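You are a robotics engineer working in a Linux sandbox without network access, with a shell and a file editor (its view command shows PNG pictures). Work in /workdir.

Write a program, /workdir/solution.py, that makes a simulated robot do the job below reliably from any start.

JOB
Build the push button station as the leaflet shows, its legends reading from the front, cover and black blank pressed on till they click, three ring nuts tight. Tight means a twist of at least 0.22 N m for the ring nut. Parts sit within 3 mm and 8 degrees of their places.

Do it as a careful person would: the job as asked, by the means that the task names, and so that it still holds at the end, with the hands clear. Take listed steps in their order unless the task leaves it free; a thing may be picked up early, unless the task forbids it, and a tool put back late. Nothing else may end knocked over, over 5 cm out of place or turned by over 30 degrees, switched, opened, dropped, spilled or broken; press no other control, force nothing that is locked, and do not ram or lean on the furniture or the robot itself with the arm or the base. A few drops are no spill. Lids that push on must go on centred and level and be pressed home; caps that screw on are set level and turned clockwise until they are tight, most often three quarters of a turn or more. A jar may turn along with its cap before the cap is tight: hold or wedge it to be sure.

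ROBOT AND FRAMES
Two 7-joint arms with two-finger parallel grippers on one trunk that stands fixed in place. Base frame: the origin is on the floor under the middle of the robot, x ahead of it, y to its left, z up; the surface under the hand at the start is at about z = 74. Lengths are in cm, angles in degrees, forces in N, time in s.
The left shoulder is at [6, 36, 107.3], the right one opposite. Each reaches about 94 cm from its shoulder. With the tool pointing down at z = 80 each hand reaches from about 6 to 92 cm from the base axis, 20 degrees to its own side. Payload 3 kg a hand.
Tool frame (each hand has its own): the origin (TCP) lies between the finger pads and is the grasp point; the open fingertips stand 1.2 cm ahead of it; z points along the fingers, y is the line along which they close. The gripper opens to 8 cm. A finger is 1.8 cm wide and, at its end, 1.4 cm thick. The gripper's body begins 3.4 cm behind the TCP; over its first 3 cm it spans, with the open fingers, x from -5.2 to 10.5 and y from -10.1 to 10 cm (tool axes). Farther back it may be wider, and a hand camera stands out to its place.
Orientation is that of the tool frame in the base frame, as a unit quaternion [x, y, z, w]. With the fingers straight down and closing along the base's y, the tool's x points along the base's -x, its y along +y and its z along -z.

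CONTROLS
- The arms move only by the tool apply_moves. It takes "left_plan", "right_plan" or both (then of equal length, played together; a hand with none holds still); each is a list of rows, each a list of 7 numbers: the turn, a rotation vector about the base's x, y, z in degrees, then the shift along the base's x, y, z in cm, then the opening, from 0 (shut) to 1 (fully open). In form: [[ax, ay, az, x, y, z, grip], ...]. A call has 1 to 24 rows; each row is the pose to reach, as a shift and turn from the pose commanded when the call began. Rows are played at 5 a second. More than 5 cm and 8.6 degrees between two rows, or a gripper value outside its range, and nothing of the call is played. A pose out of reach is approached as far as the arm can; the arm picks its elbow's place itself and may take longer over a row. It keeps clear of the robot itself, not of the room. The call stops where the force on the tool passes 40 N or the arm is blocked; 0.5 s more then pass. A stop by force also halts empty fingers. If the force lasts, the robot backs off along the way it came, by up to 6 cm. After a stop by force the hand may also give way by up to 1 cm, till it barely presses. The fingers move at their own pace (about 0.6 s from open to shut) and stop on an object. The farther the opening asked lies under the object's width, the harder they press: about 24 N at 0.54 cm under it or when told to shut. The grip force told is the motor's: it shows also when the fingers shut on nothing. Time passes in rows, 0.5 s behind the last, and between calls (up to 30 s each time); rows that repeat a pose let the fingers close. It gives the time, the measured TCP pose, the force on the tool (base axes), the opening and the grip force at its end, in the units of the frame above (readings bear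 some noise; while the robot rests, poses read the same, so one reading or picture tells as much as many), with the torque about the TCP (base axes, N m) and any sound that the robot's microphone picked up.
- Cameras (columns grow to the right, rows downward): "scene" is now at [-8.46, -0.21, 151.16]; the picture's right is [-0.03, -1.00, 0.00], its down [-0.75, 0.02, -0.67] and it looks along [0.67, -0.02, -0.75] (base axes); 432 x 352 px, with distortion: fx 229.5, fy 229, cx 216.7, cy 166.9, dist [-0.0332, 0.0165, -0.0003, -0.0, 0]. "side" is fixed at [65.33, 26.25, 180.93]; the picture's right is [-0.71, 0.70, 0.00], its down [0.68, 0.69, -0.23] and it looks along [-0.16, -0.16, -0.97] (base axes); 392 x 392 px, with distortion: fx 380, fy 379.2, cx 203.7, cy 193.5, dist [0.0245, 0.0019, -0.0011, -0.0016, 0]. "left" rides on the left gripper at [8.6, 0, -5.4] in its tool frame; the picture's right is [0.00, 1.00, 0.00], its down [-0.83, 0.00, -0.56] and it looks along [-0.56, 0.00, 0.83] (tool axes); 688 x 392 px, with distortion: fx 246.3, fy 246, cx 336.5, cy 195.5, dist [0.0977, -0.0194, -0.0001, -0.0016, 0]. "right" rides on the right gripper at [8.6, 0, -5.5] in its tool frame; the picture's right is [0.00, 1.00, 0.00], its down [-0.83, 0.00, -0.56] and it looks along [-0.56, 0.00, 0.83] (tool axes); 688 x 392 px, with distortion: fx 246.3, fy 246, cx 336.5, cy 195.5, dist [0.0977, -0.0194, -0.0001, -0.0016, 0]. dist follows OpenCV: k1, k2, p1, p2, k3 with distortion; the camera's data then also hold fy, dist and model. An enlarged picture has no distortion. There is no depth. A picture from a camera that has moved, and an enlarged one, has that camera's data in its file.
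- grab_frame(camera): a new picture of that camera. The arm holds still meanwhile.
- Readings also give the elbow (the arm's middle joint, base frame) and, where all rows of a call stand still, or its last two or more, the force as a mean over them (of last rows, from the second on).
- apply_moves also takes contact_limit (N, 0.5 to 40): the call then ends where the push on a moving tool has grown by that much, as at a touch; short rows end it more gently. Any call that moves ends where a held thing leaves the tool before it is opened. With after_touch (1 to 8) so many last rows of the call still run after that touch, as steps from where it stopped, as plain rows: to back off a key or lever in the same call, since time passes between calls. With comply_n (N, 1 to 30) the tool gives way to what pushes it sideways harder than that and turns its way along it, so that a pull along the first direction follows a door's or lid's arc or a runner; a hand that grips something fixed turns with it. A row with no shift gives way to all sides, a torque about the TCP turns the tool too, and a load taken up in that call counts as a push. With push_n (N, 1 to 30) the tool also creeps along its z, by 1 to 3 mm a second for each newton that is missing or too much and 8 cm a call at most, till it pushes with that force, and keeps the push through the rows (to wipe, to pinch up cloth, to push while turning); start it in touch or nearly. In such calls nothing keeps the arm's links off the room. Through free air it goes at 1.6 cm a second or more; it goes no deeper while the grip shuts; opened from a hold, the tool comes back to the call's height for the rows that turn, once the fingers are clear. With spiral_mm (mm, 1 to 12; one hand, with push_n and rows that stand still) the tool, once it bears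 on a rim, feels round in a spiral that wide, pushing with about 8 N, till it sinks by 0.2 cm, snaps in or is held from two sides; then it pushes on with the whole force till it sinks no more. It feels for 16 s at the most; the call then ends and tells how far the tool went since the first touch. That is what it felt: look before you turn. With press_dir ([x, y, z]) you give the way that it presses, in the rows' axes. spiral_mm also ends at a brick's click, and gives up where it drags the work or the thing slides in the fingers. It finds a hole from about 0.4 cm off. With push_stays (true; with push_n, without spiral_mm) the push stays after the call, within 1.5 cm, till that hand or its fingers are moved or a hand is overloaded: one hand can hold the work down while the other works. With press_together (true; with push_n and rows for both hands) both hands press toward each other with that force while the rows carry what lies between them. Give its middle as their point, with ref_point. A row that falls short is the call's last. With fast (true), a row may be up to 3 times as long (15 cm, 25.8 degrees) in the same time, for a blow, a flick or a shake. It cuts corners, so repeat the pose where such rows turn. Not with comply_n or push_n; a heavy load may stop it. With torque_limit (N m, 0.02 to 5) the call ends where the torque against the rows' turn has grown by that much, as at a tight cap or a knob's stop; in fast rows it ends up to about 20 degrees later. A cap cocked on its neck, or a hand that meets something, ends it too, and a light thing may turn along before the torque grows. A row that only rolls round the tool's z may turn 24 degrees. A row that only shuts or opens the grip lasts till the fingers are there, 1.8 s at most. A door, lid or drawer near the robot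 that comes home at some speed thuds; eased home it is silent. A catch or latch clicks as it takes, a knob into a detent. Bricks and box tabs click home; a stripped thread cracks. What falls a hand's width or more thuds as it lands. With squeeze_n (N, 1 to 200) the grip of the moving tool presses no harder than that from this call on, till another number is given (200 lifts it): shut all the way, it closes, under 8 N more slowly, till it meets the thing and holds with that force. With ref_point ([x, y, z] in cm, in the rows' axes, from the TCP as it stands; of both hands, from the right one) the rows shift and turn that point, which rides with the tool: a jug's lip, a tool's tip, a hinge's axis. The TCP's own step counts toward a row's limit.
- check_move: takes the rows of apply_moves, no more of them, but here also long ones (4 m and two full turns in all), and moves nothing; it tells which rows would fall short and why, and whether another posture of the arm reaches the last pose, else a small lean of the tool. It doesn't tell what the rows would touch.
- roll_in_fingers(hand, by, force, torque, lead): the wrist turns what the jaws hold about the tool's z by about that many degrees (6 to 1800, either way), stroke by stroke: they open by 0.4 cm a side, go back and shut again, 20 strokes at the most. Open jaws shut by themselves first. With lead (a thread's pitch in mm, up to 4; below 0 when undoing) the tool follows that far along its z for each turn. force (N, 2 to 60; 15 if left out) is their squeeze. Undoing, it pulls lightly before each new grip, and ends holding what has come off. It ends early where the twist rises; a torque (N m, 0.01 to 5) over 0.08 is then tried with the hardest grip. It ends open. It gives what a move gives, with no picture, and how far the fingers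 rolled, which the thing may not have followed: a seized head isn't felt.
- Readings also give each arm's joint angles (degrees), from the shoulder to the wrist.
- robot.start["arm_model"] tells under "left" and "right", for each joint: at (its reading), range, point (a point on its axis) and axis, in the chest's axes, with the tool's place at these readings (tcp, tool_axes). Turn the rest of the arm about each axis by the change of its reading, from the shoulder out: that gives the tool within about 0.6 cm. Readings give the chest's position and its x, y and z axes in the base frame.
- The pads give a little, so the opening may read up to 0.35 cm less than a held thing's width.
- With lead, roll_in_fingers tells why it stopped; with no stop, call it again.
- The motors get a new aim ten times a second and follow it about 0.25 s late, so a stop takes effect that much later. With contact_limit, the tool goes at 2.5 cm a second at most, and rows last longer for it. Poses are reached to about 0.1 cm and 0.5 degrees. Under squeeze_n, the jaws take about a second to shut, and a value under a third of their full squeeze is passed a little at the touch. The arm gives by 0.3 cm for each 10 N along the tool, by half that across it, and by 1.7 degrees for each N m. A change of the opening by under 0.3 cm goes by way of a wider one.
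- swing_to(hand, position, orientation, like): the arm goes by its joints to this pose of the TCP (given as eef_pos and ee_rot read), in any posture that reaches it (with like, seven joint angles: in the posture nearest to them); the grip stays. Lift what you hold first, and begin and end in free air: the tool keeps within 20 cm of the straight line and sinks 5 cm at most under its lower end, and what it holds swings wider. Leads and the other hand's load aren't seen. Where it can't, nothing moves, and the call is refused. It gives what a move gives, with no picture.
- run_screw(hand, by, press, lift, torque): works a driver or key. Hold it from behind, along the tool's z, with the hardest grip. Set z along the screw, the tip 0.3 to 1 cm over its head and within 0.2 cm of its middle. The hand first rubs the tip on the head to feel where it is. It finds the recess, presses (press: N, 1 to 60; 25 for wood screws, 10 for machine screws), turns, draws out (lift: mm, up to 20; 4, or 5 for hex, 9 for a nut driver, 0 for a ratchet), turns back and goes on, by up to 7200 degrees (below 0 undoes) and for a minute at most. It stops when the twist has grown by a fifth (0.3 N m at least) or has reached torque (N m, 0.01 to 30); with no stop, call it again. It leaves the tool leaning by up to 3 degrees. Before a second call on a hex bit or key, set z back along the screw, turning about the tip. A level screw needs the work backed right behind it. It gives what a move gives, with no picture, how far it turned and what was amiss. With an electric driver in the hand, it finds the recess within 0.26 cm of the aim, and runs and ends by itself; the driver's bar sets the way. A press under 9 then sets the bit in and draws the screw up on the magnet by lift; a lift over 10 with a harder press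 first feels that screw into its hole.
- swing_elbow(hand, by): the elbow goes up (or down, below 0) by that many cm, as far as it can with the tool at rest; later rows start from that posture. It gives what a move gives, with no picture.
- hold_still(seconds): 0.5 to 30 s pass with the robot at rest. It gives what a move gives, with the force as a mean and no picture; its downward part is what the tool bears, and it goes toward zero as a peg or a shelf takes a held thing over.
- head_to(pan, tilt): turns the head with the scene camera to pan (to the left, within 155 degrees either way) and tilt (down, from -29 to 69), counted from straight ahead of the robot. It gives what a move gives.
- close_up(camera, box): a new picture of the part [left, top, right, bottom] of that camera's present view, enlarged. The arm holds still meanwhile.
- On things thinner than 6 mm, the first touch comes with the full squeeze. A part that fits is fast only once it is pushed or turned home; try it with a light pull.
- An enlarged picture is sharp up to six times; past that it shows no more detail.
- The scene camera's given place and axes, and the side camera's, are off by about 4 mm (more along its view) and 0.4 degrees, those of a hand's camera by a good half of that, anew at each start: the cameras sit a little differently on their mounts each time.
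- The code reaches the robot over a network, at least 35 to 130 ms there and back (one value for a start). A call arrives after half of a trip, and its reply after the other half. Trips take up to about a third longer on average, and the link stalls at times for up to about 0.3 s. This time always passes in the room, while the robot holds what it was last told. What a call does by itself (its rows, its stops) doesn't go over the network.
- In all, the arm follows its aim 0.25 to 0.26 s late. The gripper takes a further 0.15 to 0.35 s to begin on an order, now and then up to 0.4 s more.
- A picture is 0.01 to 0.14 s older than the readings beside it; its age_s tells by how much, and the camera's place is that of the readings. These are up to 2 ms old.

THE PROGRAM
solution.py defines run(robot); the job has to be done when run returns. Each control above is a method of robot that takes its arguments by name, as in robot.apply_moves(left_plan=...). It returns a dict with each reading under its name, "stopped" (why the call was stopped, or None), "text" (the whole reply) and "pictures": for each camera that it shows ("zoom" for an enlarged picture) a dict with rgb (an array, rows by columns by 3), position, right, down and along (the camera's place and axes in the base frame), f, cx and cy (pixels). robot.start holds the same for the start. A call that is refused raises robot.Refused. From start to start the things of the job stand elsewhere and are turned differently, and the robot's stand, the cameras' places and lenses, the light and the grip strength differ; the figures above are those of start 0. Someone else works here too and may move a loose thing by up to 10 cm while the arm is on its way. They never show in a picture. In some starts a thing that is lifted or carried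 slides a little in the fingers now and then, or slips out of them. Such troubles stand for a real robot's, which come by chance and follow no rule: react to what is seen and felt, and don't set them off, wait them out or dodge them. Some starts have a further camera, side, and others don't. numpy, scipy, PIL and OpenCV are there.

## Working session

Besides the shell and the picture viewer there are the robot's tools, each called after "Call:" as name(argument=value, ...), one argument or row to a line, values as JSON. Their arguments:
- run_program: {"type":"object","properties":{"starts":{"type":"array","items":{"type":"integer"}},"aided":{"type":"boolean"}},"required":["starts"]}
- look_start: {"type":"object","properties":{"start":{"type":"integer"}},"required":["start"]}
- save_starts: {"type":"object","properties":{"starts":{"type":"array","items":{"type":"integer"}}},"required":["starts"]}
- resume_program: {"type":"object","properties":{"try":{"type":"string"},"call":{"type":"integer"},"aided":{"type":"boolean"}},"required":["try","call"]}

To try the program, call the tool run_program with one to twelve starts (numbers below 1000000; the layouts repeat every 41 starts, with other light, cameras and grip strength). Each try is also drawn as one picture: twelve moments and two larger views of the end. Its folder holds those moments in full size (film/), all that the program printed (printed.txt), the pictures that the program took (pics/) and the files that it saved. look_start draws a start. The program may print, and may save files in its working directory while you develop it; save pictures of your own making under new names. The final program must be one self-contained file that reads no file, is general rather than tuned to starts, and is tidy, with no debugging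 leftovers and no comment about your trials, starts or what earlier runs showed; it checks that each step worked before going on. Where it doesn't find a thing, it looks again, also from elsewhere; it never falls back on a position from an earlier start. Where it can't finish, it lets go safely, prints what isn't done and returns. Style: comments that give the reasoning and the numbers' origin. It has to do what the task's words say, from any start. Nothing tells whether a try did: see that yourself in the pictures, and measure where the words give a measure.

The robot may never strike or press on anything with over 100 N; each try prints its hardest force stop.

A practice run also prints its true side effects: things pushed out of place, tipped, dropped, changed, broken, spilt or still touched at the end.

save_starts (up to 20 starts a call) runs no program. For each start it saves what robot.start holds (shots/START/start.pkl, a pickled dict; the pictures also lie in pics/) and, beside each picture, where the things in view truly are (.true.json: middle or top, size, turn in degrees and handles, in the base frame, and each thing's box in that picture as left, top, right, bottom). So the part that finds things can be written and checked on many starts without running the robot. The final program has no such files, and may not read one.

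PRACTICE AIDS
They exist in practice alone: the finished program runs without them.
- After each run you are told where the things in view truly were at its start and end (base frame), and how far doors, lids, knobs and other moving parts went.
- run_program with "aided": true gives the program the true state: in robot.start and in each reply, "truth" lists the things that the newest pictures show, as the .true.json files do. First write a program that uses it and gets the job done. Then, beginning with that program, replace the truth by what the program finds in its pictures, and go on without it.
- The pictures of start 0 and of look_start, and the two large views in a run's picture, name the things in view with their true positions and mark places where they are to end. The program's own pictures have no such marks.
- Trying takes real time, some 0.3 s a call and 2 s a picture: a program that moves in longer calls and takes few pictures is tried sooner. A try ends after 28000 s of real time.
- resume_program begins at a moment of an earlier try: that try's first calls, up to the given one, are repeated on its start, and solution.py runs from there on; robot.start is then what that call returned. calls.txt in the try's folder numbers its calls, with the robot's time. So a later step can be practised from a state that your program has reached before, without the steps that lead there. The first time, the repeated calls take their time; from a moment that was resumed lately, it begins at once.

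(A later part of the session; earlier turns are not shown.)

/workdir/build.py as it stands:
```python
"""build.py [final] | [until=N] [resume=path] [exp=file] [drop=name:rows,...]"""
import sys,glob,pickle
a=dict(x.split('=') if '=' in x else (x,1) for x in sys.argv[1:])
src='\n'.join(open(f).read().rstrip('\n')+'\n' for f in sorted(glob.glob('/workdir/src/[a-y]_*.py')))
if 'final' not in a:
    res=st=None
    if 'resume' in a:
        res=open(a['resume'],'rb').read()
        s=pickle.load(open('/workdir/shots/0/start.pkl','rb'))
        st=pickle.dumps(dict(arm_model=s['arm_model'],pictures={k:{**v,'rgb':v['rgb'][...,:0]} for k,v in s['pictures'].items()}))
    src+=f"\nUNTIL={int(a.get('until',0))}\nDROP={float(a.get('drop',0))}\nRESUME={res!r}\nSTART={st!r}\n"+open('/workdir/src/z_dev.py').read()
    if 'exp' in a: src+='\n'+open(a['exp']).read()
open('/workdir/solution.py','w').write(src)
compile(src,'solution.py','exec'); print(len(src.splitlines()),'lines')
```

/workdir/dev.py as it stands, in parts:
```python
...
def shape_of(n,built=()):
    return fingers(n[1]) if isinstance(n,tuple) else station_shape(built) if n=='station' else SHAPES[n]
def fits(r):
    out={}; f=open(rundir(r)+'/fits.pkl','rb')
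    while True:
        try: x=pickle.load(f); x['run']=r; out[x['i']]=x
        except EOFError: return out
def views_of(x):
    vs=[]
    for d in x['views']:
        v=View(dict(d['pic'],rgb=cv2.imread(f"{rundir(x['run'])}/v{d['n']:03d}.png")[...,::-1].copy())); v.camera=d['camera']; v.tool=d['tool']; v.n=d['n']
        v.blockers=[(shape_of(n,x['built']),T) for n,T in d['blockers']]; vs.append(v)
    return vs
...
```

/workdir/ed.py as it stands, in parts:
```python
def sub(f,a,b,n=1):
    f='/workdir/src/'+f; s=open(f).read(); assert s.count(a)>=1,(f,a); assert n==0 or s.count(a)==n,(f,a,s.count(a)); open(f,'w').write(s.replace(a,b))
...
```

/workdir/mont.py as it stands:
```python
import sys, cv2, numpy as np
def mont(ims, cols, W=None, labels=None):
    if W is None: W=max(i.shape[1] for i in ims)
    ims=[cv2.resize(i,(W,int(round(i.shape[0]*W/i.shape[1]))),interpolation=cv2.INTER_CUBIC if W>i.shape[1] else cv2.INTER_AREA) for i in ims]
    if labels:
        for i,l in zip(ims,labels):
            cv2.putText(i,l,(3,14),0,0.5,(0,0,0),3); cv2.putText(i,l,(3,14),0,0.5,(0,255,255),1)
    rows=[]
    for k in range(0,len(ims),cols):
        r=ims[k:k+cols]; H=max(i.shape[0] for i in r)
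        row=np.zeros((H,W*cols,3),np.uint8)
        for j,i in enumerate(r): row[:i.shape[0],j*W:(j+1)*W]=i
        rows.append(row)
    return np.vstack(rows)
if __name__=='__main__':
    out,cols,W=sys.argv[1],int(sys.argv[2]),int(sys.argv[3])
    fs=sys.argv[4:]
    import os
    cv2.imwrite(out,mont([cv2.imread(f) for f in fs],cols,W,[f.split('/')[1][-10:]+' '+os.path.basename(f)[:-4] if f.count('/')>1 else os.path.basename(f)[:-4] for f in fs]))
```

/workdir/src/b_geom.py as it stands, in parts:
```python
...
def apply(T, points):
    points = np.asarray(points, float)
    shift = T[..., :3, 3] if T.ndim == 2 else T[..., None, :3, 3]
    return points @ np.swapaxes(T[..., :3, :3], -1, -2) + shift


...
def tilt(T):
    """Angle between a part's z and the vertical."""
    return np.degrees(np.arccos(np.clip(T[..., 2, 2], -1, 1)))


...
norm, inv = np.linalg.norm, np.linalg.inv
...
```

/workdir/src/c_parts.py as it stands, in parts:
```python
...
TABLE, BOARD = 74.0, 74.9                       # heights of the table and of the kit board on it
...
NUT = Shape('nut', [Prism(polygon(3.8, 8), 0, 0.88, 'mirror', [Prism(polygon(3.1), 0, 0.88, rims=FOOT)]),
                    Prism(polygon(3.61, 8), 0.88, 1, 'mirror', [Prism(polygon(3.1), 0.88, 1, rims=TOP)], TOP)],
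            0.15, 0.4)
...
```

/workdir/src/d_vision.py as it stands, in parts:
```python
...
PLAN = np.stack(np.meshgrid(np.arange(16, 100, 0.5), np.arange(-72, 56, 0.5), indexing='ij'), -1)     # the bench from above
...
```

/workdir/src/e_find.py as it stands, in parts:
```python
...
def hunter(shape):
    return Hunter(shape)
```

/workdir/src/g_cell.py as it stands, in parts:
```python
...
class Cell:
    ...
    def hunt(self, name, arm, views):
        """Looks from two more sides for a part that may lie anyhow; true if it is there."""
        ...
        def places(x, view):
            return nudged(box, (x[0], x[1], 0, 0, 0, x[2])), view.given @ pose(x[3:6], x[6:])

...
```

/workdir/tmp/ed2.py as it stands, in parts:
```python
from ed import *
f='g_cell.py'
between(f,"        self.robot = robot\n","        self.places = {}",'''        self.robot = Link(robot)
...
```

```bash
cd /workdir; cat src/h_job.py
```

```text
# ---------------------------------------------------------------- the job

# goal: the part's pose, or None to turn it over. turn: that in its seat, or None for a stop on the way.
Plan = namedtuple('Plan', 'arm grasp width goal turn')

LEAD = 1.5          # of the barrel's thread, mm per turn; a nut is down after three turns
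CAUGHT = ('cover', 'blank')         # held by catches, which take at about 5 N
FASTENED = (*CAUGHT, 'nut')
TIGHT = 0.33        # 0.22 is asked for; at about 0.47 the nut forces the fingers open


def off_the_board(tools):
    """These poses, raised till the fingertips clear the board, and a price for how far the part then falls."""
    drop = np.maximum(BOARD + 0.1 - fingers(6).lowest(tools), 0)
    tools = at(tools, tools[..., :3, 3] + drop[..., None] * (0, 0, 1))
    return tools, np.where((drop < 1.2) & (HAND.lowest(tools) > BOARD + 0.4), 4 * drop, np.inf)


class Job(Cell):
    def __init__(self, robot):
        super().__init__(robot)
        self.missed = []            # tool poses at which a grasp has failed
        self.engaged = set()        # parts that a catch or thread holds: lifting one would wreck the rest

    def prepare(self):
        self.survey()
        surveyed = self.places.get('box')
        for arm in self.arms:
            self.persist(self.calibrate, arm)
        if surveyed is not None and gap(surveyed, self.places['box'])[0] < 3:
            self.head_error = (surveyed - self.places['box'])[:3, 3] * (1, 1, 0)
            self.clutter -= self.head_error
            for name in self.places.keys() - {'box'}:
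                self.places[name] = pose(-self.head_error) @ self.places[name]

    def persist(self, step, subject, tries=8):
        for left in reversed(range(tries)):
            try:
                return step(subject)
            except Setback as setback:
                print('Setback:', setback)
                self.strayed.add(subject)
                self.free_hands()
                if not left:
                    raise

    def free_hands(self):
        """Puts a held part down, and draws the hands back."""
        for arm in self.arms:
            for _ in range(2):
                with suppress(Setback):
                    if arm.held:
                        self.put_down(arm)
            while arm.lost:
                name, T = arm.lost.popitem()
                self.places[name] = at(upright(T), (*T[:2, 3], BOARD))
            if not arm.opening:
                arm.open(arm.width + 1)
            if fingers(8).lowest(arm.tool) < OVER_ALL:
                arm.follow(arm.route(arm.tool, raised(backed(arm.tool, 3), 3), step=1), contact_limit=15)

    def fit(self, name):
        """Brings a part to its seat, by way of the board if no one grasp suits both places."""
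        for _ in range(5):
            looker, views = self.locate(name)
            kind = SHAPES[name].kind
            if kind not in FASTENED and self.on_seat(name, 0.3) and self.sits(name, looker):
                return
            self.see_neighbours(name, views[0])
            plan = self.choose(name, looker)
            if not plan:
                self.make_room(name)
                continue
            stays = name in self.engaged or kind in FASTENED and self.on_seat(name, 0.3)
            self.grip(name, plan, views)
            if plan.turn is not None:
                if not stays:
                    self.insert(name, plan)
                self.fasten(name, plan.arm)
                if not self.sits(name, plan.arm):
                    raise Setback(f'the {name} does not sit in its seat')
                return
            if plan.goal is None:
                self.strayed.add(name)
                self.put_down(self.hand_over(plan.arm))
            else:
                self.put_down(plan.arm, plan.goal)
        raise Setback(f'the {name} gets no nearer to its seat')

    def make_room(self, name):
        """For a part that no hand can get at: moves the nearest loose one away, else drags it into the open."""
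        T = self.places[name]
        away = {other: SHAPES[other].distance(apply(inv(self.places[other]) @ T, SHAPES[name].middle))
                for other in self.places.keys() & SEATS.keys() - self.engaged - {name}}
        for other in sorted(away, key=away.get):
            if away[other] < (10 if SHAPES[other].kind == 'operator' else 5):
                looker, views = self.locate(other)
                if (plan := self.choose(other, looker, T[:3, 3])) and plan.goal is not None:
                    self.grip(other, plan, views)
                    return self.put_down(plan.arm, plan.goal)
        if SHAPES[name].lowest(T) > BOARD + 0.5:
            raise Setback(f'found no way to take the {name}')
        return self.drag(name)

    # ------------------------------------------------------------ planning

    def choose(self, name, looker, shun=None):
        """The arm, grasp and goal that cost least and that the robot says it can reach, if any.

        With a place to shun, the part is only to be moved away from there.
        """
        shape, T = SHAPES[name], self.places[name]
        how, exact = HANDLING[shape.kind], grasps(shape)
        turns = spin(np.arange(how.turns) * 360 / how.turns)
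        seats = self.seat(name) @ turns
        # At the seat the camera best looks across the box.
        at_seat = (np.where(tilt(exact.poses @ DOWN) < how.slant + 1, 0, np.inf)[:, None]
                   + 1.5 * abs((turns @ exact.poses[:, None])[..., 1, 0]))
        picks = self.picks(name, exact, looker)
        plan = None if shun is not None else self.best_plan(name, exact, picks, seats, at_seat, how.stop + 0.3, turns)
        if plan or name in self.engaged:
            return plan
        # A stop is as good as the next step from it: to the seat, or else onto the part's foot.
        stops, costs = self.stops(name, T, shun)
        tools, onward = stops @ exact.poses[:, None], []
        for arm in self.arms:
            then = np.minimum((at_seat + arm.effort(seats @ exact.poses[:, None])).min(1),
                              np.where(tilt(exact.poses @ DOWN) < 56, 12, np.inf))
            onward.append(np.where(HAND.lowest(tools) > BOARD + 0.4, arm.effort(tools) + (exact.prices + then)[:, None], np.inf))
        costs = costs + np.minimum(np.min(onward, axis=(0, 1)), 30)
        plan = self.best_plan(name, exact, picks, stops, costs[None], 0.3)
        if not plan:
            rough = pinches(shape)
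            picks = self.picks(name, rough, looker)
            plan = self.best_plan(name, rough, picks, stops, costs[None], 0.3)
            if not plan and tilt(T) > 100:
                plan = self.best_plan(name, rough, picks, raised(T, 3)[None], np.zeros((1, 1)), 0)
                return plan and plan._replace(goal=None)
        return plan

    def picks(self, name, holds, looker):
        """For each arm, the price of taking the part in each of these ways."""
        shape, T = SHAPES[name], self.places[name]
        tools, points, floor = T @ holds.poses, self.obstacles(name), min(shape.lowest(T), BOARD)
        possible = (HAND.lowest(tools) > BOARD) & (fingers(6).lowest(tools) > floor - 0.5) & (tilt(tools @ DOWN) < 75)
        picks = {}
        for arm in self.arms:
            prices = holds.prices + np.maximum(arm.effort(tools), arm.effort(backed(tools, 5))) + (arm is not looker)
            picks[arm], usable = np.full(len(prices), np.inf), np.flatnonzero(possible & (prices < np.inf))
            for k in usable[np.argsort(prices[usable])]:
                misses = sum(np.less(gap(tools[k], miss), (1.2, 25)).all() for miss in self.missed)
                if misses < 3 and (picks[arm] < np.inf).sum() < 100:
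                    picks[arm][k] = prices[k] + 6 * misses + self.crowding(arm, tools[k], holds.widths[k] + 1.2, points, floor)
        return picks

    def best_plan(self, name, holds, picks, goals, costs, height, turns=None):
        """costs: for each hold and goal. height: at which over its goal the part is let go."""
        points, options = self.obstacles(name), []
        for arm in self.arms:
            usable = np.flatnonzero(picks[arm] < np.inf)
            tools, drop = off_the_board(raised(goals @ holds.poses[usable, None], height))
            total = (picks[arm][:, None] + costs)[usable] + drop + arm.effort(raised(tools, 3))
            options += [(total[k, j], arm, usable[k], j, tools[k, j]) for k in range(len(usable)) for j in np.argsort(total[k])[:12]]
        options = [(cost + self.crowding(arm, place, holds.widths[k] + 1, points), arm, k, j, place)
                   for cost, arm, k, j, place in cheapest(options, 300)]
        refusals = Counter()
        for _, arm, k, j, place in cheapest(options, 300):
            pick = self.places[name] @ holds.poses[k]
            if refusals[arm, k] < 2 and refusals.total() < 40:
                if self.reaches(arm, raised(pick, 7), pick, raised(pick, 7), raised(place, 5), place):
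                    return Plan(arm, holds.poses[k], holds.widths[k], goals[j], None if turns is None else turns[j])
                refusals[arm, k] += 1
        return None

    def stops(self, name, T, shun=None):
        """Poses on the bare board in which the part, now at T, can be let go, and a price for each."""
        shape = SHAPES[name]
        ways = [(np.eye(4), 0)] + [(pose(turn=np.multiply(axis, angle)), 1 + angle / 10) for angle in HANDLING[shape.kind].tilts
                                   for axis in ((1, 0, 0), (-1, 0, 0), (0, 1, 0), (0, -1, 0))]
        if shape.kind == 'operator' and tilt(T) > 30:
            # One that can't be stood up from where it lies is first laid where there is room.
            ways += [(pose(turn=(0, 90, 0)) @ spin(angle), 8) for angle in (0, 90, 180, 270)]
        spots = PLAN[::5, ::5][(self.vacant & self.bench)[::5, ::5]]
        spots = (pose(np.c_[spots, np.zeros(len(spots))])[:, None] @ spin(np.arange(0, 360, 30))).reshape(-1, 4, 4)
        near, found = spatial.cKDTree(self.obstacles(name)[:, :2]), []
        for attitude, price in ways:
            poses = raised(spots @ attitude, BOARD - shape.lowest(attitude))
            foot = apply(poses, shape.points[::len(shape.points) // 30 + 1])
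            room = near.query(foot[..., :2], distance_upper_bound=8)[0].min(1)
            costs = price + norm(poses[:, :2, 3] - T[:2, 3], axis=1) / 15 + np.maximum(6 - room, 0)
            if shun is not None:
                costs += np.maximum(16 - norm(poses[:, :2, 3] - shun[:2], axis=1), 0)
            usable = np.flatnonzero(on_plan(self.vacant, foot).all(1) & (room > 2))
            usable = usable[np.argsort(costs[usable])[:150 if price else 400]]
            found.append((poses[usable], costs[usable]))
        return map(np.concatenate, zip(*found))

    def nearest_stop(self, arm):
        """Where to put the held part down; at worst where it lay."""
        points = self.obstacles()
        stops, costs = self.stops(arm.held, arm.tool @ arm.in_hand)
        tools, drop = off_the_board(raised(stops @ inv(arm.in_hand), 0.3))
        costs = costs + drop + arm.effort(tools) + abs(arm.roll(tools) - arm.roll(arm.tool)) / 60
        options = [(cost + self.crowding(arm, T, arm.width + 1, points), T, stop)
                   for cost, T, stop in cheapest(zip(costs, tools, stops), 100)]
        return next((stop for _, T, stop in cheapest(options, 20) if arm.can_follow(raised(T, 3), T)), self.places[arm.held])

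    # ------------------------------------------------------------ taking and putting down

    def grip(self, name, plan, views):
        arm, shape, T = plan.arm, SHAPES[name], self.places[name]
        arm.opening = plan.width + 1.2
        self.travel(arm, backed(T @ plan.grasp, 6.5))
        view = arm.picture(apply(T, shape.corners))
        view.blockers = view.hand + self.things(name)
        if len(visible_edges(shape, T, view)) > 40 and measure(shape, T, [view], (0.3, 0.3, 0.3, 3, 3, 4))[1] < SEEN:
            raise Setback(f'the {name} is no longer where it was')
        # Most likely it stands level, on the table, on the board or on rails.
        levels = np.array([TABLE, BOARD, BOARD + RAILS.get(shape.kind, 0), self.seat(name)[2, 3]][:3 + int(self.on_seat(name, 1))])
        level = at(upright(T), (*T[:2, 3], levels[abs(levels - T[2, 3]).argmin()]))
        likely = (level, (0.3, 0.3, 0.005, 0.01, 0.01, 4)) if np.less(gap(T, level), (0.6, 8)).all() else (T, (0.1, 0.1, 0.1, 2, 2, 2))
        T, _ = best_fit(shape, [T], [*views, view], likely, (0.3, 0.3, 0.3, 4, 4, 4))
        self.places[name], tool = T, T @ plan.grasp
        if shape.kind == 'plate' and by_legend(shape, T, [*views, view]) is not T:
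            raise Setback(f'the {name} lies the other way up')
        self.missed.append(tool)
        arm.move(backed(tool, 3.5))
        if arm.feel(tool, 0.4, 4) > 0.25:
            raise Setback(f'a finger met something on the way to the {name}')
        arm.settle(tool, 0.08)
        if fingers(8).lowest(tool) < shape.lowest(T) + 0.1 < BOARD + 0.3:
            # A plate flat on the bench is thinner than the camera's error, so the bench is felt for.
            arm.feel(raised(tool, -0.4), 0.06, 2)
        self.take(name, arm, inv(plan.grasp), plan.width)
        arm.in_hand = at(inv(arm.tool) @ T, (inv(arm.tool) @ T)[:3, 3] * (1, 0, 1) + arm.in_hand[:3, 3] * (0, 1, 0))      # the fingers centre it
        self.missed.pop()

    def take(self, name, arm, in_hand, width):
        arm.shut()
        if not max(width - 0.45, 0.08) < arm.width < width + 0.3:
            raise Setback(f'the fingers shut to {arm.width:.1f} cm on the {name}')
        arm.held, arm.in_hand = name, in_hand

    def lift(self, arm):
        if arm.feel(raised(arm.tool, 2.5), 0.5, 8) > 0.3:
            name = arm.held
            self.missed.append(arm.tool)
            self.let_go(arm, 0.6)
            raise Setback(f'the {name} is caught on something')

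    def hand_over(self, giver):
        """Passes an upturned part to the other hand, which can hold it the right way up; gives that arm."""
        name, taker, holds = giver.held, self.arms[giver is self.arms[0]], grasps(SHAPES[giver.held])
        own = np.r_[fingers(round(giver.width, 1)).fine_skin[:, :3], HAND.points]
        takes = [(price, G, width) for G, width, price in zip(giver.in_hand @ holds.poses, holds.widths, holds.prices) if G[2, 2] < -0.6
                 and min(part.distance(apply(inv(G), own)).min() for part in (HAND, fingers(width), fingers(width + 1.2))) > 0.15]
        # The hands meet side on, high enough for their bodies to clear all that stands on the bench.
        meetings = [pose((x, 0, OVER_ALL + 12)) @ spin(yaw) @ pose(turn=(-lean * giver.sign, 0, 0)) @ DOWN @ spin(roll)
                    for x in (45, 55) for yaw in (-20, 0, 20) for lean in (75, 90) for roll in range(0, 360, 45)]
        options = [(price + giver.effort(T) + taker.effort(T @ G), T, G, width) for T in meetings for price, G, width in takes]
        self.lift(giver)
        for _, T, G, width in cheapest(options, 40):
            if self.reaches(giver, T) and taker.can_follow(backed(T @ G, 12)):
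                break
        else:
            raise Setback(f'the hands cannot meet to turn the {name} over')
        self.travel(giver, T)
        taker.opening = width + 1.2
        self.travel(taker, backed(giver.tool @ G, 12))
        taker.move(backed(giver.tool @ G, 3))
        if taker.feel(giver.tool @ G, 0.4, 4) > 0.25:
            raise Setback(f'a finger met something on the way to the {name}')
        taker.settle(giver.tool @ G, 0.08)
        self.take(name, taker, inv(G) @ giver.in_hand, width)
        self.let_go(giver, 0.6)
        giver.move(backed(giver.tool, 12))
        self.park(giver)
        return taker

    def touch(self, name, point):
        """Sets the fingertips down on this point of a part, from whichever side has room; gives the arm."""
        turned = attitudes((-20, 0, 20, 35, 50))[2]
        tools = at(turned, point - 1.2 * turned[:, :3, 2])
        tools[:, 2, 3] += point[2] + 0.3 - fingers(0.5).lowest(tools)
        for arm in self.arms:
            arm.opening = 0.5
        arm, T = self.go_over([(cost, arm, T) for arm in self.arms for cost, T in zip(arm.effort(tools), tools)], 0.5, 3, name)
        arm.feel(raised(T, 0.4), 0.5, 3)
        arm.settle(raised(T, 0.4), 0.08)
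        arm.feel(raised(T, -0.9), 0.12, 3)
        return arm

    def drag(self, name):
        """Slides a part out into the open under the fingertips: rubber grips it better than the board does."""
        shape, T = SHAPES[name], self.places[name]
        points, near = apply(T, shape.points), spatial.cKDTree(self.obstacles(name)[:, :2])
        way = max(spin(np.arange(0, 360, 15))[:, :3, 0], key=lambda way: sum(
            min(near.query((points + far * way)[:, :2])[0].min(), 4) - 2 * (not on_plan(self.vacant, T[:3, 3] + far * way)) for far in range(1, 8)))
        arm = self.touch(name, np.r_[apply(T, shape.middle)[:2], points[:, 2].max()])
        arm.play(arm.route(arm.tool, pose(6 * way) @ arm.tool, step=0.4), push_n=4, press_dir=[0, 0, -1])
        self.places[name] = pose(6 * way) @ T
        arm.move(raised(arm.tool, 4), step=1)

    def see_held(self, arm, view):
        """Measures the part in the fingers. It can slide along the pads and turn about their axis."""
        shape, T = SHAPES[arm.held], view.tool @ arm.in_hand
        view.blockers = view.hand + self.things()
        turn = 2.5 if shape.kind == 'operator' else 0.5         # a round barrel has no flats to line it up
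        slid = [raised(T, -by) for by in ((0.3, 1.4) if shape.kind == 'operator' else (0.3,))]
        T, quality = best_fit(shape, slid, [view], (T, (0.1, 0.04, 0.015, 0.2, 0.2, turn)), (0.4, 0.05, 0.4, 1, 6, turn), view.tool)
        if quality < 1.7 * SEEN:
            raise Setback(f'the {arm.held} is not to be made out in the fingers')
        arm.in_hand = inv(view.tool) @ T
        return shape, T

    def put_down(self, arm, goal=None):
        name, goal = arm.held, self.nearest_stop(arm) if goal is None else goal
        self.lift(arm)
        self.carry(arm, raised(goal @ inv(arm.in_hand), 2.5))
        arm.feel(raised(goal @ inv(arm.in_hand), -1.2), 0.25, 3)
        T = arm.tool @ arm.in_hand
        self.places[name] = T if tilt(T) > 60 else at(upright(T), (*T[:2, 3], BOARD))
        self.let_go(arm, 0.6)

    def let_go(self, arm, by):
        arm.open(arm.width + 0.1 + 2 * by)
        arm.follow(arm.route(arm.tool, backed(arm.tool, 3.5), step=0.7))
        arm.move(backed(arm.tool, 3), rest=3)

    # ------------------------------------------------------------ fitting

    def aim(self, name, plan):
        """The tool's pose with the part in its seat. Both are measured in one picture, so its errors cancel."""
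        arm, kind = plan.arm, SHAPES[name].kind
        # The cover would hide the box, so it is looked at from beside it.
        side = np.sign((inv(self.seat(name)) @ self.places[name])[0, 3])
        offset = pose((7 * side * (kind == 'cover'), 0, HANDLING[kind].hover))
        for _ in range(4):
            hover = self.seat(name) @ offset @ plan.turn @ inv(arm.in_hand)
            self.carry(arm, hover)
            view = arm.picture(np.r_[apply(arm.tool @ arm.in_hand, SHAPES[name].corners), apply(self.seat(name), SHAPES[name].corners)])
            held = self.see_held(arm, view)
            if not self.see_station(view, held):
                self.locate('box', [arm])
            elif gap(hover, self.seat(name) @ offset @ plan.turn @ inv(arm.in_hand))[0] < 1:
                break
        else:
            raise Setback('the station is not to be seen from over it')
        seat = self.seat(name)
        if kind in ('plate', 'nut'):
            # An operator has 0.13 cm of play, twice that of the part that goes over its barrel.
            operator = name.replace(kind, 'operator')
            view.blockers = view.hand + [held] + self.things(operator)
            T, quality = measure(SHAPES[operator], self.seat(operator), [view], (0.08, 0.08, 0.02, 0.3, 0.3, 0.01))
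            if quality > SEEN:
                seat = pose((apply(T, (0, 0, 5.8)) - self.seat(operator)[:3, 3]) * (1, 1, 0)) @ seat
        return seat @ plan.turn @ inv(arm.in_hand)

    def lower(self, arm, goal, how):
        """Feels the part down into its close fit; true if it went in."""
        arm.move(at(goal, (*goal[:2, 3], arm.tool[2, 3])))
        if arm.feel(raised(goal, how.entry + 0.3), 0.4, 4) > 0.3:
            return False
        arm.settle(raised(goal, how.entry + 0.3), 0.03)
        bottom = raised(goal, how.stop - 0.15)
        arm.feel(bottom, 0.12, 4)
        # Caught on the rim, it mostly slides in under a light push. A spiral would drag a part that has.
        for options in ({}, dict(spiral_mm=2)):
            if arm.tool[2, 3] - bottom[2, 3] > 0.55:
                arm.press(5, **options)
        return arm.tool[2, 3] - bottom[2, 3] < 0.55

    def insert(self, name, plan):
        arm, how = plan.arm, HANDLING[SHAPES[name].kind]
        self.lift(arm)
        for _ in range(3):
            goal = self.aim(name, plan)
            if self.lower(arm, goal, how):
                self.places[name] = goal @ arm.in_hand
                return
            arm.move(raised(arm.tool, how.entry + 1.5), step=0.8)
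        raise Setback(f'the {name} does not go in')

    def fasten(self, name, arm):
        """Screws or presses the part home, if it is one of those, and lets go."""
        kind = SHAPES[name].kind
        if kind == 'nut':
            arm.press(4)
            self.engaged.add(name)
            tight = any(arm.screw(720, TIGHT, LEAD) for _ in range(4))
            self.let_go(arm, 0)
            arm.unroll()
            if not tight:
                raise Setback(f'the {name} did not get tight')
            return
        for force in {'cover': (6, 12, 20), 'blank': (6,)}.get(kind, ()):
            if self.robot.catches <= CAUGHT.index(kind):
                arm.press(force, 10)
        if kind in CAUGHT and self.robot.catches > CAUGHT.index(kind):
            self.engaged.add(name)
        self.let_go(arm, 0.35)

    def latch(self, name):
        """Taps on the cover and the blank while a catch is open. Fingers that grip, or over 10 N, can spring the blank's."""
        caught = [other for other in reversed(CAUGHT) if other in self.built]
        for other, force in [(other, force) for force in (6, 10) for other in caught]:
            if self.robot.catches < len(caught):
                arm = self.touch(other, apply(self.seat(other), (0, 0, SHAPES[other].corners[:, 2].max())))
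                arm.press(force, 8)
                arm.move(raised(arm.tool, 4), step=0.7, rest=3)
        if self.robot.catches < len(caught):
            raise Setback(f'after the {name}, no click from the {" or the ".join(caught)}')

    def sits(self, name, arm):
        """Looks whether the part sits in its seat. One view tells depth badly, so doubt calls for more."""
        shape, views = SHAPES[name], []
        turn = 20 if shape is NUT else 3
        for yaw in (None, 75, -75):
            if views:
                self.go_and_face([arm], self.seat(name)[:3, 3], 16, yaw_and_lean(views[0].tool)[0] + yaw)
            views.append(arm.picture(apply(self.seat(name), shape.corners * (1, 1, 1) + 5 * unit(shape.corners * (1, 1, 0)))))
            if not self.see_station(views[-1]):
                raise Setback('the station is not where it was')
            views[-1].blockers = views[-1].hand + self.things(name)
            seated = at(upright(self.places[name]), self.seat(name)[:3, 3])
            T, quality = best_fit(shape, [seated], views, (seated, (0.1, 0.1, 0.05, 0.5, 0.5, turn)), (0.2, 0.2, 0.6, 6, 6, turn))
            if quality > 1.5 * SEEN and gap(T, seated)[0] < 0.25 and tilt(T) < 4:
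                del self.places[name]
                self.built += (name,)
                return True
        self.places[name] = T
        return False


def run(robot):
    job = Job(robot)
    try:
        job.prepare()
        for name in SEATS:
            job.persist(job.fit, name)
            job.persist(job.latch, name, tries=2)
    except (Setback, robot.Refused) as reason:
        print('Gave up:', reason)
    for arm in job.arms:
        with suppress(Setback, robot.Refused):
            job.park(arm)
    missing = [name for name in SEATS if name not in job.built]
    print('Not done: ' + ', '.join(missing) if missing else 'The station is built.')
```

```bash
cd /workdir; cat src/z_dev.py; cat dbg.py; cat dev.py; cat reg.py; cat lg.sh; cat show.py; cat ed.py; cat py
```

```text
# ================================================================ development harness (not in the final file)
import pickle as _pk, time as _tm, sys as _sys, traceback as _tb, os as _os
np.set_printoptions(precision=2, suppress=True, linewidth=200)
_LOG = None; _S = dict(calls=0, t=0, views=0, truth=[], t0=0, fits=0)
def _log(*a): print(f"[{_S['calls']} {_S['t']:.0f}s]", *a, file=_LOG, flush=True)
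def _p(T): return f"{T[:3,3]} h{heading(T):.1f} t{tilt(T):.1f}"
def _tp(T): y, l = yaw_and_lean(T); return f"{T[:3,3]} y{y:.1f} l{norm(l):.1f}"
class _Robot:
    def __init__(s, r): s._r = r; s.start = r.start; s.Refused = r.Refused
    def __getattr__(s, n):
        f = getattr(s._r, n)
        def g(**k):
            _S['calls'] += 1
            try: r = f(**k)
            except s.Refused as e:
                _log('REFUSED', n, str(e)[:300]); raise
            _S['t'] = r.get('t', _S['t'])
            if r.get('truth'): _S['truth'] = r['truth']
            if n == 'check_move' and 'every row' not in r['text']: _log('  check', r['text'][:200])
            if n == 'roll_in_fingers': _log('  roll', k['by'], r[k['hand'] + '_eef_pos'], {a: b for a, b in r.items() if not a.startswith(('left', 'right', 'chest', 'head', 'text', 'pictures', 'truth'))}, 'w', r[k['hand'] + '_gripper_width'])
            if n == 'roll_in_fingers' and 'come off' in r['text']: _log('  text', r['text'][:400].replace('\n', ' | '))
            if n not in ('apply_moves', 'roll_in_fingers') and r.get('heard'): _log('  heard in', n, r['heard'])
            if n == 'swing_to': _log('  swing', k['hand'], r[k['hand'] + '_joint angles'], r['stopped'])
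            if n == 'apply_moves':
                h = 'left' if 'left_plan' in k else 'right'
                o = {a: b for a, b in k.items() if not a.endswith('_plan')}
                T = pose(r[h + '_eef_pos'], Rotation.from_quat(r[h + '_ee_rot']).as_rotvec(degrees=True))
                ex = {a: b for a, b in r.items() if not a.startswith(('left', 'right', 'chest', 'head', 'stopped')) and a not in ('t', 'text', 'pictures', 'truth')}
                who = [f.name for f in _tb.extract_stack()[-9:-1] if f.name not in ('play', '_pl', 'call', 'follow', '<genexpr>', 'w', 'g')][-2:]
                _log(' ', '.'.join(who), h[0], len(k[h + '_plan']), o or '', _tp(T), 'F', r[h + '_wrist_force'], 'Tz', r[h + '_ft_torque'][2], 'w', r[h + '_gripper_width'], ('J ' + str([round(j) for j in r[h + '_joint angles']])) if 'travel' in who else '',
                     ('STOP ' + r['stopped'][11:].replace('the force on the tool changed by as much as was asked','contact').split('; the commanded')[0][:130]) if r['stopped'] else '', str(ex)[:200] if ex else '')
            return r
        return g
_view_init = View.__init__
def _vi(self, picture, correction=np.eye(4)):
    _view_init(self, picture, correction); _S['views'] += 1; self.n = _S['views']; self.picture = picture; self.truth = _S['truth']
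View.__init__ = _vi
def _name(shape):
    return next((n for n, s in SHAPES.items() if s is shape), 'station')
def _true(shape, T):
    c = apply(T, shape.middle); key = {'nut': 'ring nut', 'blank': 'blank', 'box': 'station box', 'cover': 'station cover'}.get(shape.kind, _name(shape).split()[0] + (' b' if shape.kind == 'operator' else ' l'))
    ts = [t for t in _S['truth'] if key in t['name'] and 'centre' in t]
    if not ts: return ''
    t = min(ts, key=lambda t: norm(np.array(t['centre']) - c))
    if shape.kind == 'box': c = apply(T, (0, 1, 1.9))
    return f"err {c - t['centre']} true y{t.get('yaw')} t{t.get('tilt')}"
def _save(view):
    if not getattr(view, 'saved', 0):
        view.saved = 1; cv2.imwrite(f'v{view.n:03d}.png', view.rgb[..., ::-1])
def _dump(what, shape, views, **k):
    _S['fits'] += 1
    for v in views: _save(v)
    def ref(s): return ('fingers', round(-2 * s.prisms[1].outline[:, 1].max(), 1)) if s.kind == 'hand' else _name(s)
    rec = dict(k, what=what, i=_S['fits'], shape=_name(shape), built=_JOB.built, views=[dict(n=v.n, pic={a: b for a, b in v.picture.items() if a != 'rgb'}, camera=v.camera, tool=getattr(v, 'tool', None), blockers=[(ref(s), T) for s, T in v.blockers]) for v in views])
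    if 'known' in rec: rec['known'] = [(ref(s), T) for s, T in rec['known']]
    _pk.dump(rec, _REC); _REC.flush()
    return _S['fits']
_measure, _sight, _align = measure, sight, align
def measure(shape, T, views, spread, axes=np.eye(4)):
    R, q = _measure(shape, T, views, spread, axes)
    if not _S.get('quiet'):
        i = _dump('measure', shape, views, T=T, spread=spread, axes=axes, R=R, q=q)
        d = inv(axes)[:3, :3]
        _log(f"  fit#{i} {_tb.extract_stack()[-2].name.replace('<genexpr>', 'wide')} {_name(shape)} v{[v.n for v in views]} q{q:.2f} d{d @ (apply(R, shape.middle) - apply(T, shape.middle))} r{d @ turn_between(T, R)} -> {_p(R)}", _true(shape, R))
    return R, q
def sight(shape, view, known=(), last=None, tries=5):
    _S['quiet'] = 1; f = _sight(shape, view, known, last, tries); _S['quiet'] = 0
    i = _dump('sight', shape, [view], known=list(known), last=last, found=f, R=f[0][1] if f else None)
    _log(f"  sight#{i} {_name(shape)} v{view.n}", [round(float(s), 2) for s, _ in f], (_p(f[0][1]) + ' ' + _true(shape, f[0][1])) if f else '')
    return f
def align(shape, views, places, spread, **k):
    x, q = _align(shape, views, places, spread, **k)
    if len(spread) > 6:
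        for v in views: _save(v)
        _log('  calib', [v.n for v in views], x, f'q{q:.2f}')
    return x, q
_hunt = Hunter.hunt
def _h(self, views, known, point, levels, starts):
    _S['quiet'] = 1; f = _hunt(self, views, known, point, levels, starts); _S['quiet'] = 0
    truth = {(t['name'], tuple(t['centre'])): t for v in views for t in v.truth if 'centre' in t}
    i = _dump('hunt', self.shape, views, known=list(known), point=point, levels=levels.astype(np.float16), starts=starts, found=f, R=f[0][1], truth=list(truth.values()))
    _log(f"  hunt#{i} {_name(self.shape)} v{[v.n for v in views]}", [round(float(s), 2) for s, _ in f], _p(f[0][1]), _true(self.shape, f[0][1]))
    return f
Hunter.hunt = _h
_leg = by_legend
def by_legend(shape, T, views):
    R = _leg(shape, T, views)
    if R is not T or tilt(T) > 90: _log('  legend: tilt', round(tilt(T)), '->', round(tilt(R)))
    return R
_play = Arm.play; _RNG = np.random.default_rng(); _DROPPED = set()
def _pl(self, path, **options):
    who = [f.name for f in _tb.extract_stack()]
    if DROP and self.held and 'carry' in who and 'aim' in who and self.held not in _DROPPED and len(path) > 8:
        _DROPPED.add(self.held)
        if _RNG.random() < DROP:
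            k = len(path) - int(_RNG.integers(4, 10)) if _RNG.random() < .85 else int(_RNG.integers(len(path) - 3))
            plan = self.plan(path[:k + 4])
            for row in plan[self.side + '_plan'][k:]: row[6] = min((self.width + 1) / 8, 1)
            _log('TEST DROP', self.held, k, len(path)); self.reading = self.robot.apply_moves(**plan); path = [self.tool] * 6
    return _play(self, path, **options)
Arm.play = _pl
def _wrap(cls, n):
    f = getattr(cls, n)
    def w(self, *a, **k):
        _log(n.upper(), *[x if isinstance(x, str) else x.side if isinstance(x, Arm) else '' for x in a], f"(wall {_tm.time() - _S['t0']:.0f})")
        if n == 'fit':
            _pk.dump(dict(places=self.places, built=self.built, clutter=self.clutter, vacant=self.vacant, bench=self.bench, board=self.board, rails=self.rails, strayed=self.strayed, catches=self.robot.catches, engaged=self.engaged, head_error=self.head_error, arms=[(a_.correction, a_.opening, a_.mount, {**a_.lens, 'rgb': a_.lens['rgb'][..., :0]}) for a_ in self.arms]), open(f"state{_S['calls']}.pkl", 'wb'))
        try: r = f(self, *a, **k)
        except Setback as e:
            if not getattr(e, 'logged', 0): e.logged = 1; _log('SETBACK', type(e).__name__, e)
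            raise
        if n == 'choose' and r: _log('  plan', r.arm.side, 'pick', _tp(self.places[a[0]] @ r.grasp), 'w', r.width, 'place', r.goal is not None and (_tp(r.goal @ r.grasp), round(tilt(r.goal))), 'FINAL' if r.turn is not None else 'STOPOVER')
        return r
    setattr(cls, n, w)
for _n in ('survey', 'calibrate', 'fit', 'locate', 'choose', 'make_room', 'grip', 'insert', 'put_down', 'fasten', 'sits', 'free_hands', 'hunt', 'drag', 'hand_over', 'touch'): _wrap(Job, _n)
_pic = Arm.picture
def _picture(self, points=None):
    v = _pic(self, points); d = gap(v.tool, self.tool)
    if d[0] > 0.025: _log(f'  picture v{v.n} tool differs', (v.tool - self.tool)[:3, 3], f'{d[1]:.2f}')
    return v
Arm.picture = _picture
_job_init = Job.__init__
def _ji(self, robot):
    global _JOB
    _job_init(self, robot); _JOB = self
    if RESUME:
        st = _pk.loads(RESUME)
        for a_, (a_.correction, a_.opening, a_.mount, a_.lens) in zip(self.arms, st.pop('arms')): pass
        self.robot.catches = st.pop('catches'); self.__dict__.update(st); self.prepare = lambda: None
    fit = self.fit
    def fit2(name):
        if name in self.built: return
        if UNTIL and list(SEATS).index(name) >= UNTIL: raise KeyboardInterrupt
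        return fit(name)
    self.fit = fit2
Job.__init__ = _ji
_run = run
def run(robot):
    global _LOG, _REC
    _LOG = open('log.txt', 'w'); _REC = open('fits.pkl', 'wb'); _S['t0'] = _tm.time()
    if RESUME:
        robot.start.setdefault('pictures', {}); robot.start.update({k: v for k, v in _pk.loads(START).items() if k not in robot.start})
        robot.start['pictures'] = _pk.loads(START)['pictures']
    try: _run(_Robot(robot))
    except KeyboardInterrupt: print('stopped as asked')
    except Exception: _log(_tb.format_exc()); print(_tb.format_exc()[-600:])
    _log('END', f"wall {_tm.time() - _S['t0']:.0f}"); print('t', _S['t'], 'wall', round(_tm.time() - _S['t0']))
from dev import *
class Fake:
    Refused=RuntimeError
    def __init__(s,n): s.start=pickle.load(open(f'/workdir/shots/{n%41}/start.pkl','rb'))
    def check_move(s,**k): return {}
def job_at(run,call,n):
    j=Job(Fake(n)); st=pickle.load(open(f'{rundir(run)}/state{call}.pkl','rb')); st.pop('arms'); j.__dict__.update(st); j.park=lambda a:None
    return j
import sys,pickle,cv2,numpy as np,time,glob
sys.path.insert(0,'/workdir')
from mont import mont
src='\n'.join(open(f).read() for f in sorted(glob.glob('/workdir/src/[a-y]_*.py')))
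exec(compile(src,'sol','exec'),globals())
np.set_printoptions(precision=3,suppress=True,linewidth=170)
def draw(view,items,scale=1):
    im=cv2.resize(view.rgb[...,::-1].copy(),None,fx=scale,fy=scale,interpolation=cv2.INTER_CUBIC)
    for sh,T in items:
        for u in (view.project(apply(T,visible_edges(sh,T,view)[:,:3]))+.5)*scale-.5:
            cv2.circle(im,(int(round(u[0]*16)),int(round(u[1]*16))),12,(255,0,255),-1,cv2.LINE_AA,4)
    return im
def rundir(r): return r if r.startswith('/') else sorted(glob.glob(f'/workdir/runs/{r}*'))[0] if not __import__('os').path.isdir(f'/workdir/runs/{r}') else f'/workdir/runs/{r}'
def load(r): return pickle.load(open(f'/workdir/runs/{r}/log.pkl','rb'))
def shape_of(n,built=()):
    return fingers(n[1]) if isinstance(n,tuple) else station_shape(built) if n=='station' else SHAPES[n]
def fits(r):
    out={}; f=open(rundir(r)+'/fits.pkl','rb')
    while True:
        try: x=pickle.load(f); x['run']=r; out[x['i']]=x
        except EOFError: return out
def views_of(x):
    vs=[]
    for d in x['views']:
        v=View(dict(d['pic'],rgb=cv2.imread(f"{rundir(x['run'])}/v{d['n']:03d}.png")[...,::-1].copy())); v.camera=d['camera']; v.tool=d['tool']; v.n=d['n']
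        v.blockers=[(shape_of(n,x['built']),T) for n,T in d['blockers']]; vs.append(v)
    return vs
def survey_of(L):
    wide=dict(L[0][1]); wide.pop('dist',None)
    return View(stitched(wide,[l[1] for l in L if l[0]=='tile']))
PAL=dict(board=(90,130,90),wood=(90,130,160),red=(0,0,255),green=(0,255,0),gold=(0,220,255),blue=(255,80,0),black=(0,0,0),white=(255,255,255),metal=(255,0,255))
def classes(v):
    m=np.stack([v.paints[k]*(.9 if k=='metal' else 1) for k in PAL]+[np.full(v.rgb.shape[:2],.4)])
    return np.array(list(PAL.values())+[(255,255,0)],np.uint8)[m.argmax(0)]
"""reg.py run... : replays the first survey of these runs and compares with the layout's truth"""
from dev import *
import json,re,os
from multiprocessing import Pool
def key(n): return {'ring nut':'nut','black hole blank':'blank','station box':'box','station cover':'cover'}.get(n,n.replace(' button','').replace(' legend',''))
def truth(s):
    TT={}
    for f in glob.glob(f'shots/{s%41}/pics/*.true.json'):
        j=json.load(open(f)); j=j if isinstance(j,list) else j.get('things',j)
        for t in j: TT[(key(t['name']),tuple(t['centre']))]=t
    return TT
def one(r):
    s=int(re.search(r'start(\d+)',r)[1]); TT=truth(s)
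    if not TT: return r+' no truth'
    v=views_of(fits(r)[1])[0] if os.path.exists(f'runs/{r}/fits.pkl') else survey_of(load(r))
    known=[]; out=''; t0=time.time(); low=9; fp=0
    for n in sorted(SHAPES,key=lambda n:-SHAPES[n].radius):
        f=sight(SHAPES[n],v,known,tries=7); k=n if 'nut' not in n else 'nut'
        ds=[min([norm(np.array(t[1][:2])-apply(T,SHAPES[n].middle)[:2]) for t in TT if t[0]==k] or [0]) for m,T in f]
        fp=max([fp]+[m for (m,T),d in zip(f,ds) if d>4])
        if not f: out+=f'{n}: NONE; '; continue
        m,T=f[0]
        if m>.6*SEEN: known.append((SHAPES[n],T))
        if ds[0]>2.2 or m<.3: out+=f'{n}: {m:.2f} d{ds[0]:.1f}; '
        elif n in('box','red plate','green plate','white plate') and abs(heading(T))>10: out+=f'{n}: h{heading(T):.0f}; '
    return f'{r} {time.time()-t0:.0f}s fp{fp:.2f} '+out
if __name__=='__main__':
    rs=sorted({os.path.basename(d) for a in sys.argv[1:] for d in glob.glob(f'runs/{a}*')})
    with Pool(min(os.cpu_count(),8)) as p:
        for o in p.imap(one,rs): print(o)
#!/bin/bash
# lg.sh run 'from pattern' [n] : part of a log
f=$(ls -d /workdir/runs/$1*| head -1)/log.txt; [ -d /workdir/runs/$1 ] && f=/workdir/runs/$1/log.txt
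awk -v p="$2" '$0~p{s=1} s' $f | sed 's/  */ /g; s/, /,/g; s/{.contact_limit.: /{c/' | cut -c1-${W:-200} | head -${3:-50}
"""show.py run fit#... : overlays -> tmp/m.png"""
from dev import *
F=fits(sys.argv[1]); ims=[]; lab=[]
for i in sys.argv[2:]:
    x=F[int(i)]; sh=shape_of(x['shape'],x['built'])
    for v in views_of(x):
        ims.append(draw(v,[(sh,x['R'])] if x['R'] is not None else [])); lab.append(f"#{i} v{v.n} {x['shape']} q{x.get('q',0):.2f}")
cv2.imwrite('tmp/m.png',mont(ims,2 if len(ims)>1 else 1,688 if ims[0].shape[1]<1000 else None,lab))
def sub(f,a,b,n=1):
    f='/workdir/src/'+f; s=open(f).read(); assert s.count(a)>=1,(f,a); assert n==0 or s.count(a)==n,(f,a,s.count(a)); open(f,'w').write(s.replace(a,b))
def between(f,a,b,new):
    f='/workdir/src/'+f; s=open(f).read(); i=s.index(a); j=s.index(b,i) if b else len(s); open(f,'w').write(s[:i]+new+s[j:])
#!/bin/bash
cd /workdir; OMP_NUM_THREADS=1 OPENBLAS_NUM_THREADS=1 PYTHONPATH=$PYTHONPATH:/workdir timeout ${TMO:-560} python3 "$@"
```

```bash
cd /workdir; ls runs | tail -12; cat > tmp/h1.py <<'E'
from dev import *
F=fits('024_start6')  if glob.glob('runs/024_start6*') else None
if F is None: print(glob.glob('runs/024*')); sys.exit()
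ss=[x for x in F.values() if x['what']=='sight' and x['views'][0]['tool'] is not None and x['shape'] not in('box','station')]
for x in ss: print(x['i'],x['shape'],x['views'][0]['n'],len(x['known']))
E
./py tmp/h1.py
```

```text
021_start4
021_start6
021_start7
022_start4
023_start4
024_start1
024_start2
024_start3
024_start4
024_start6
024_start7
025_start4
16 white operator 13 13
28 green operator 17 13
39 red operator 21 13
51 cover 25 13
61 white plate 29 13
76 green plate 33 13
88 red plate 37 13
100 white nut 41 13
113 white nut 45 13
125 white nut 49 13
136 blank 53 13
```

```bash
cd /workdir; cat > tmp/h1.py <<'E'
from dev import *
F=fits('024_start6')
for i in (28,61,100,136,51):
    x=F[i]; sh=shape_of(x['shape']); v=views_of(x)[0]
    nxt=next(F[k] for k in range(i+1,i+20) if F[k]['shape']==x['shape'] and len(F[k]['views'])==2)
    vs=views_of(nxt)
    for u in vs: u.hand=[b for b in u.blockers if b[0].kind=='hand']
    known=[(shape_of(n,x['built']),T) for n,T in x['known'] if not isinstance(n,tuple)]
    T=x['R']; levels=np.full(PLAN.shape[:2],BOARD)
    t=time.time(); H=hunter(sh); t1=time.time()
    f=H.hunt(vs,known,np.r_[T[:2,3]+(3,2),BOARD+3],levels,[])
    print(x['shape'],f'{t1-t:.1f} {time.time()-t1:.1f}s',[(round(float(s),2),round(float(norm(apply(U,sh.middle)-apply(T,sh.middle))),1),round(float(tilt(U)))) for s,U in f])
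E
./py tmp/h1.py
```

```text
green operator 0.6 18.0s [(0.6, 0.2, 0), (0.6, 0.2, 0), (0.6, 0.2, 0), (0.59, 0.2, 0), (0.34, 0.4, 7), (0.31, 0.7, 14), (0.26, 0.9, 19)]
white plate 0.1 14.8s [(0.83, 0.0, 0), (0.83, 0.0, 0), (0.83, 0.0, 0), (0.83, 0.0, 0), (0.51, 0.4, 146), (0.41, 1.3, 147), (0.39, 0.8, 167)]
white nut 0.2 15.4s [(0.49, 0.1, 176), (0.49, 0.1, 180), (0.49, 0.1, 178), (0.38, 0.3, 169), (0.38, 0.0, 2), (0.37, 0.1, 4), (0.28, 1.0, 170)]
blank 0.1 16.6s [(0.58, 0.2, 1), (0.57, 0.2, 1), (0.42, 0.2, 2), (0.35, 0.5, 164), (0.33, 0.0, 26), (0.3, 0.3, 138), (0.29, 0.4, 141)]
cover 0.4 15.9s [(0.75, 0.0, 1), (0.75, 0.0, 1), (0.75, 0.0, 1), (0.75, 0.0, 0), (0.75, 0.0, 1), (0.53, 6.5, 1), (0.53, 6.5, 1)]
```

```bash
cd /workdir; cat > tmp/p.py <<'E'
from ed import *
sub('z_dev.py',"strayed=self.strayed,","strayed={s for s in self.strayed if isinstance(s, str)},")
sub('g_cell.py',"""                self.places[name] = T
                return True
        return False

    def locate""","""                self.places[name] = T @ shape.over if shape is NUT and tilt(T) > 90 else T      # a nut has no wrong side
                return True
        return False

    def locate""")
E
./py tmp/p.py; python3 build.py
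```

```text
1985 lines
```

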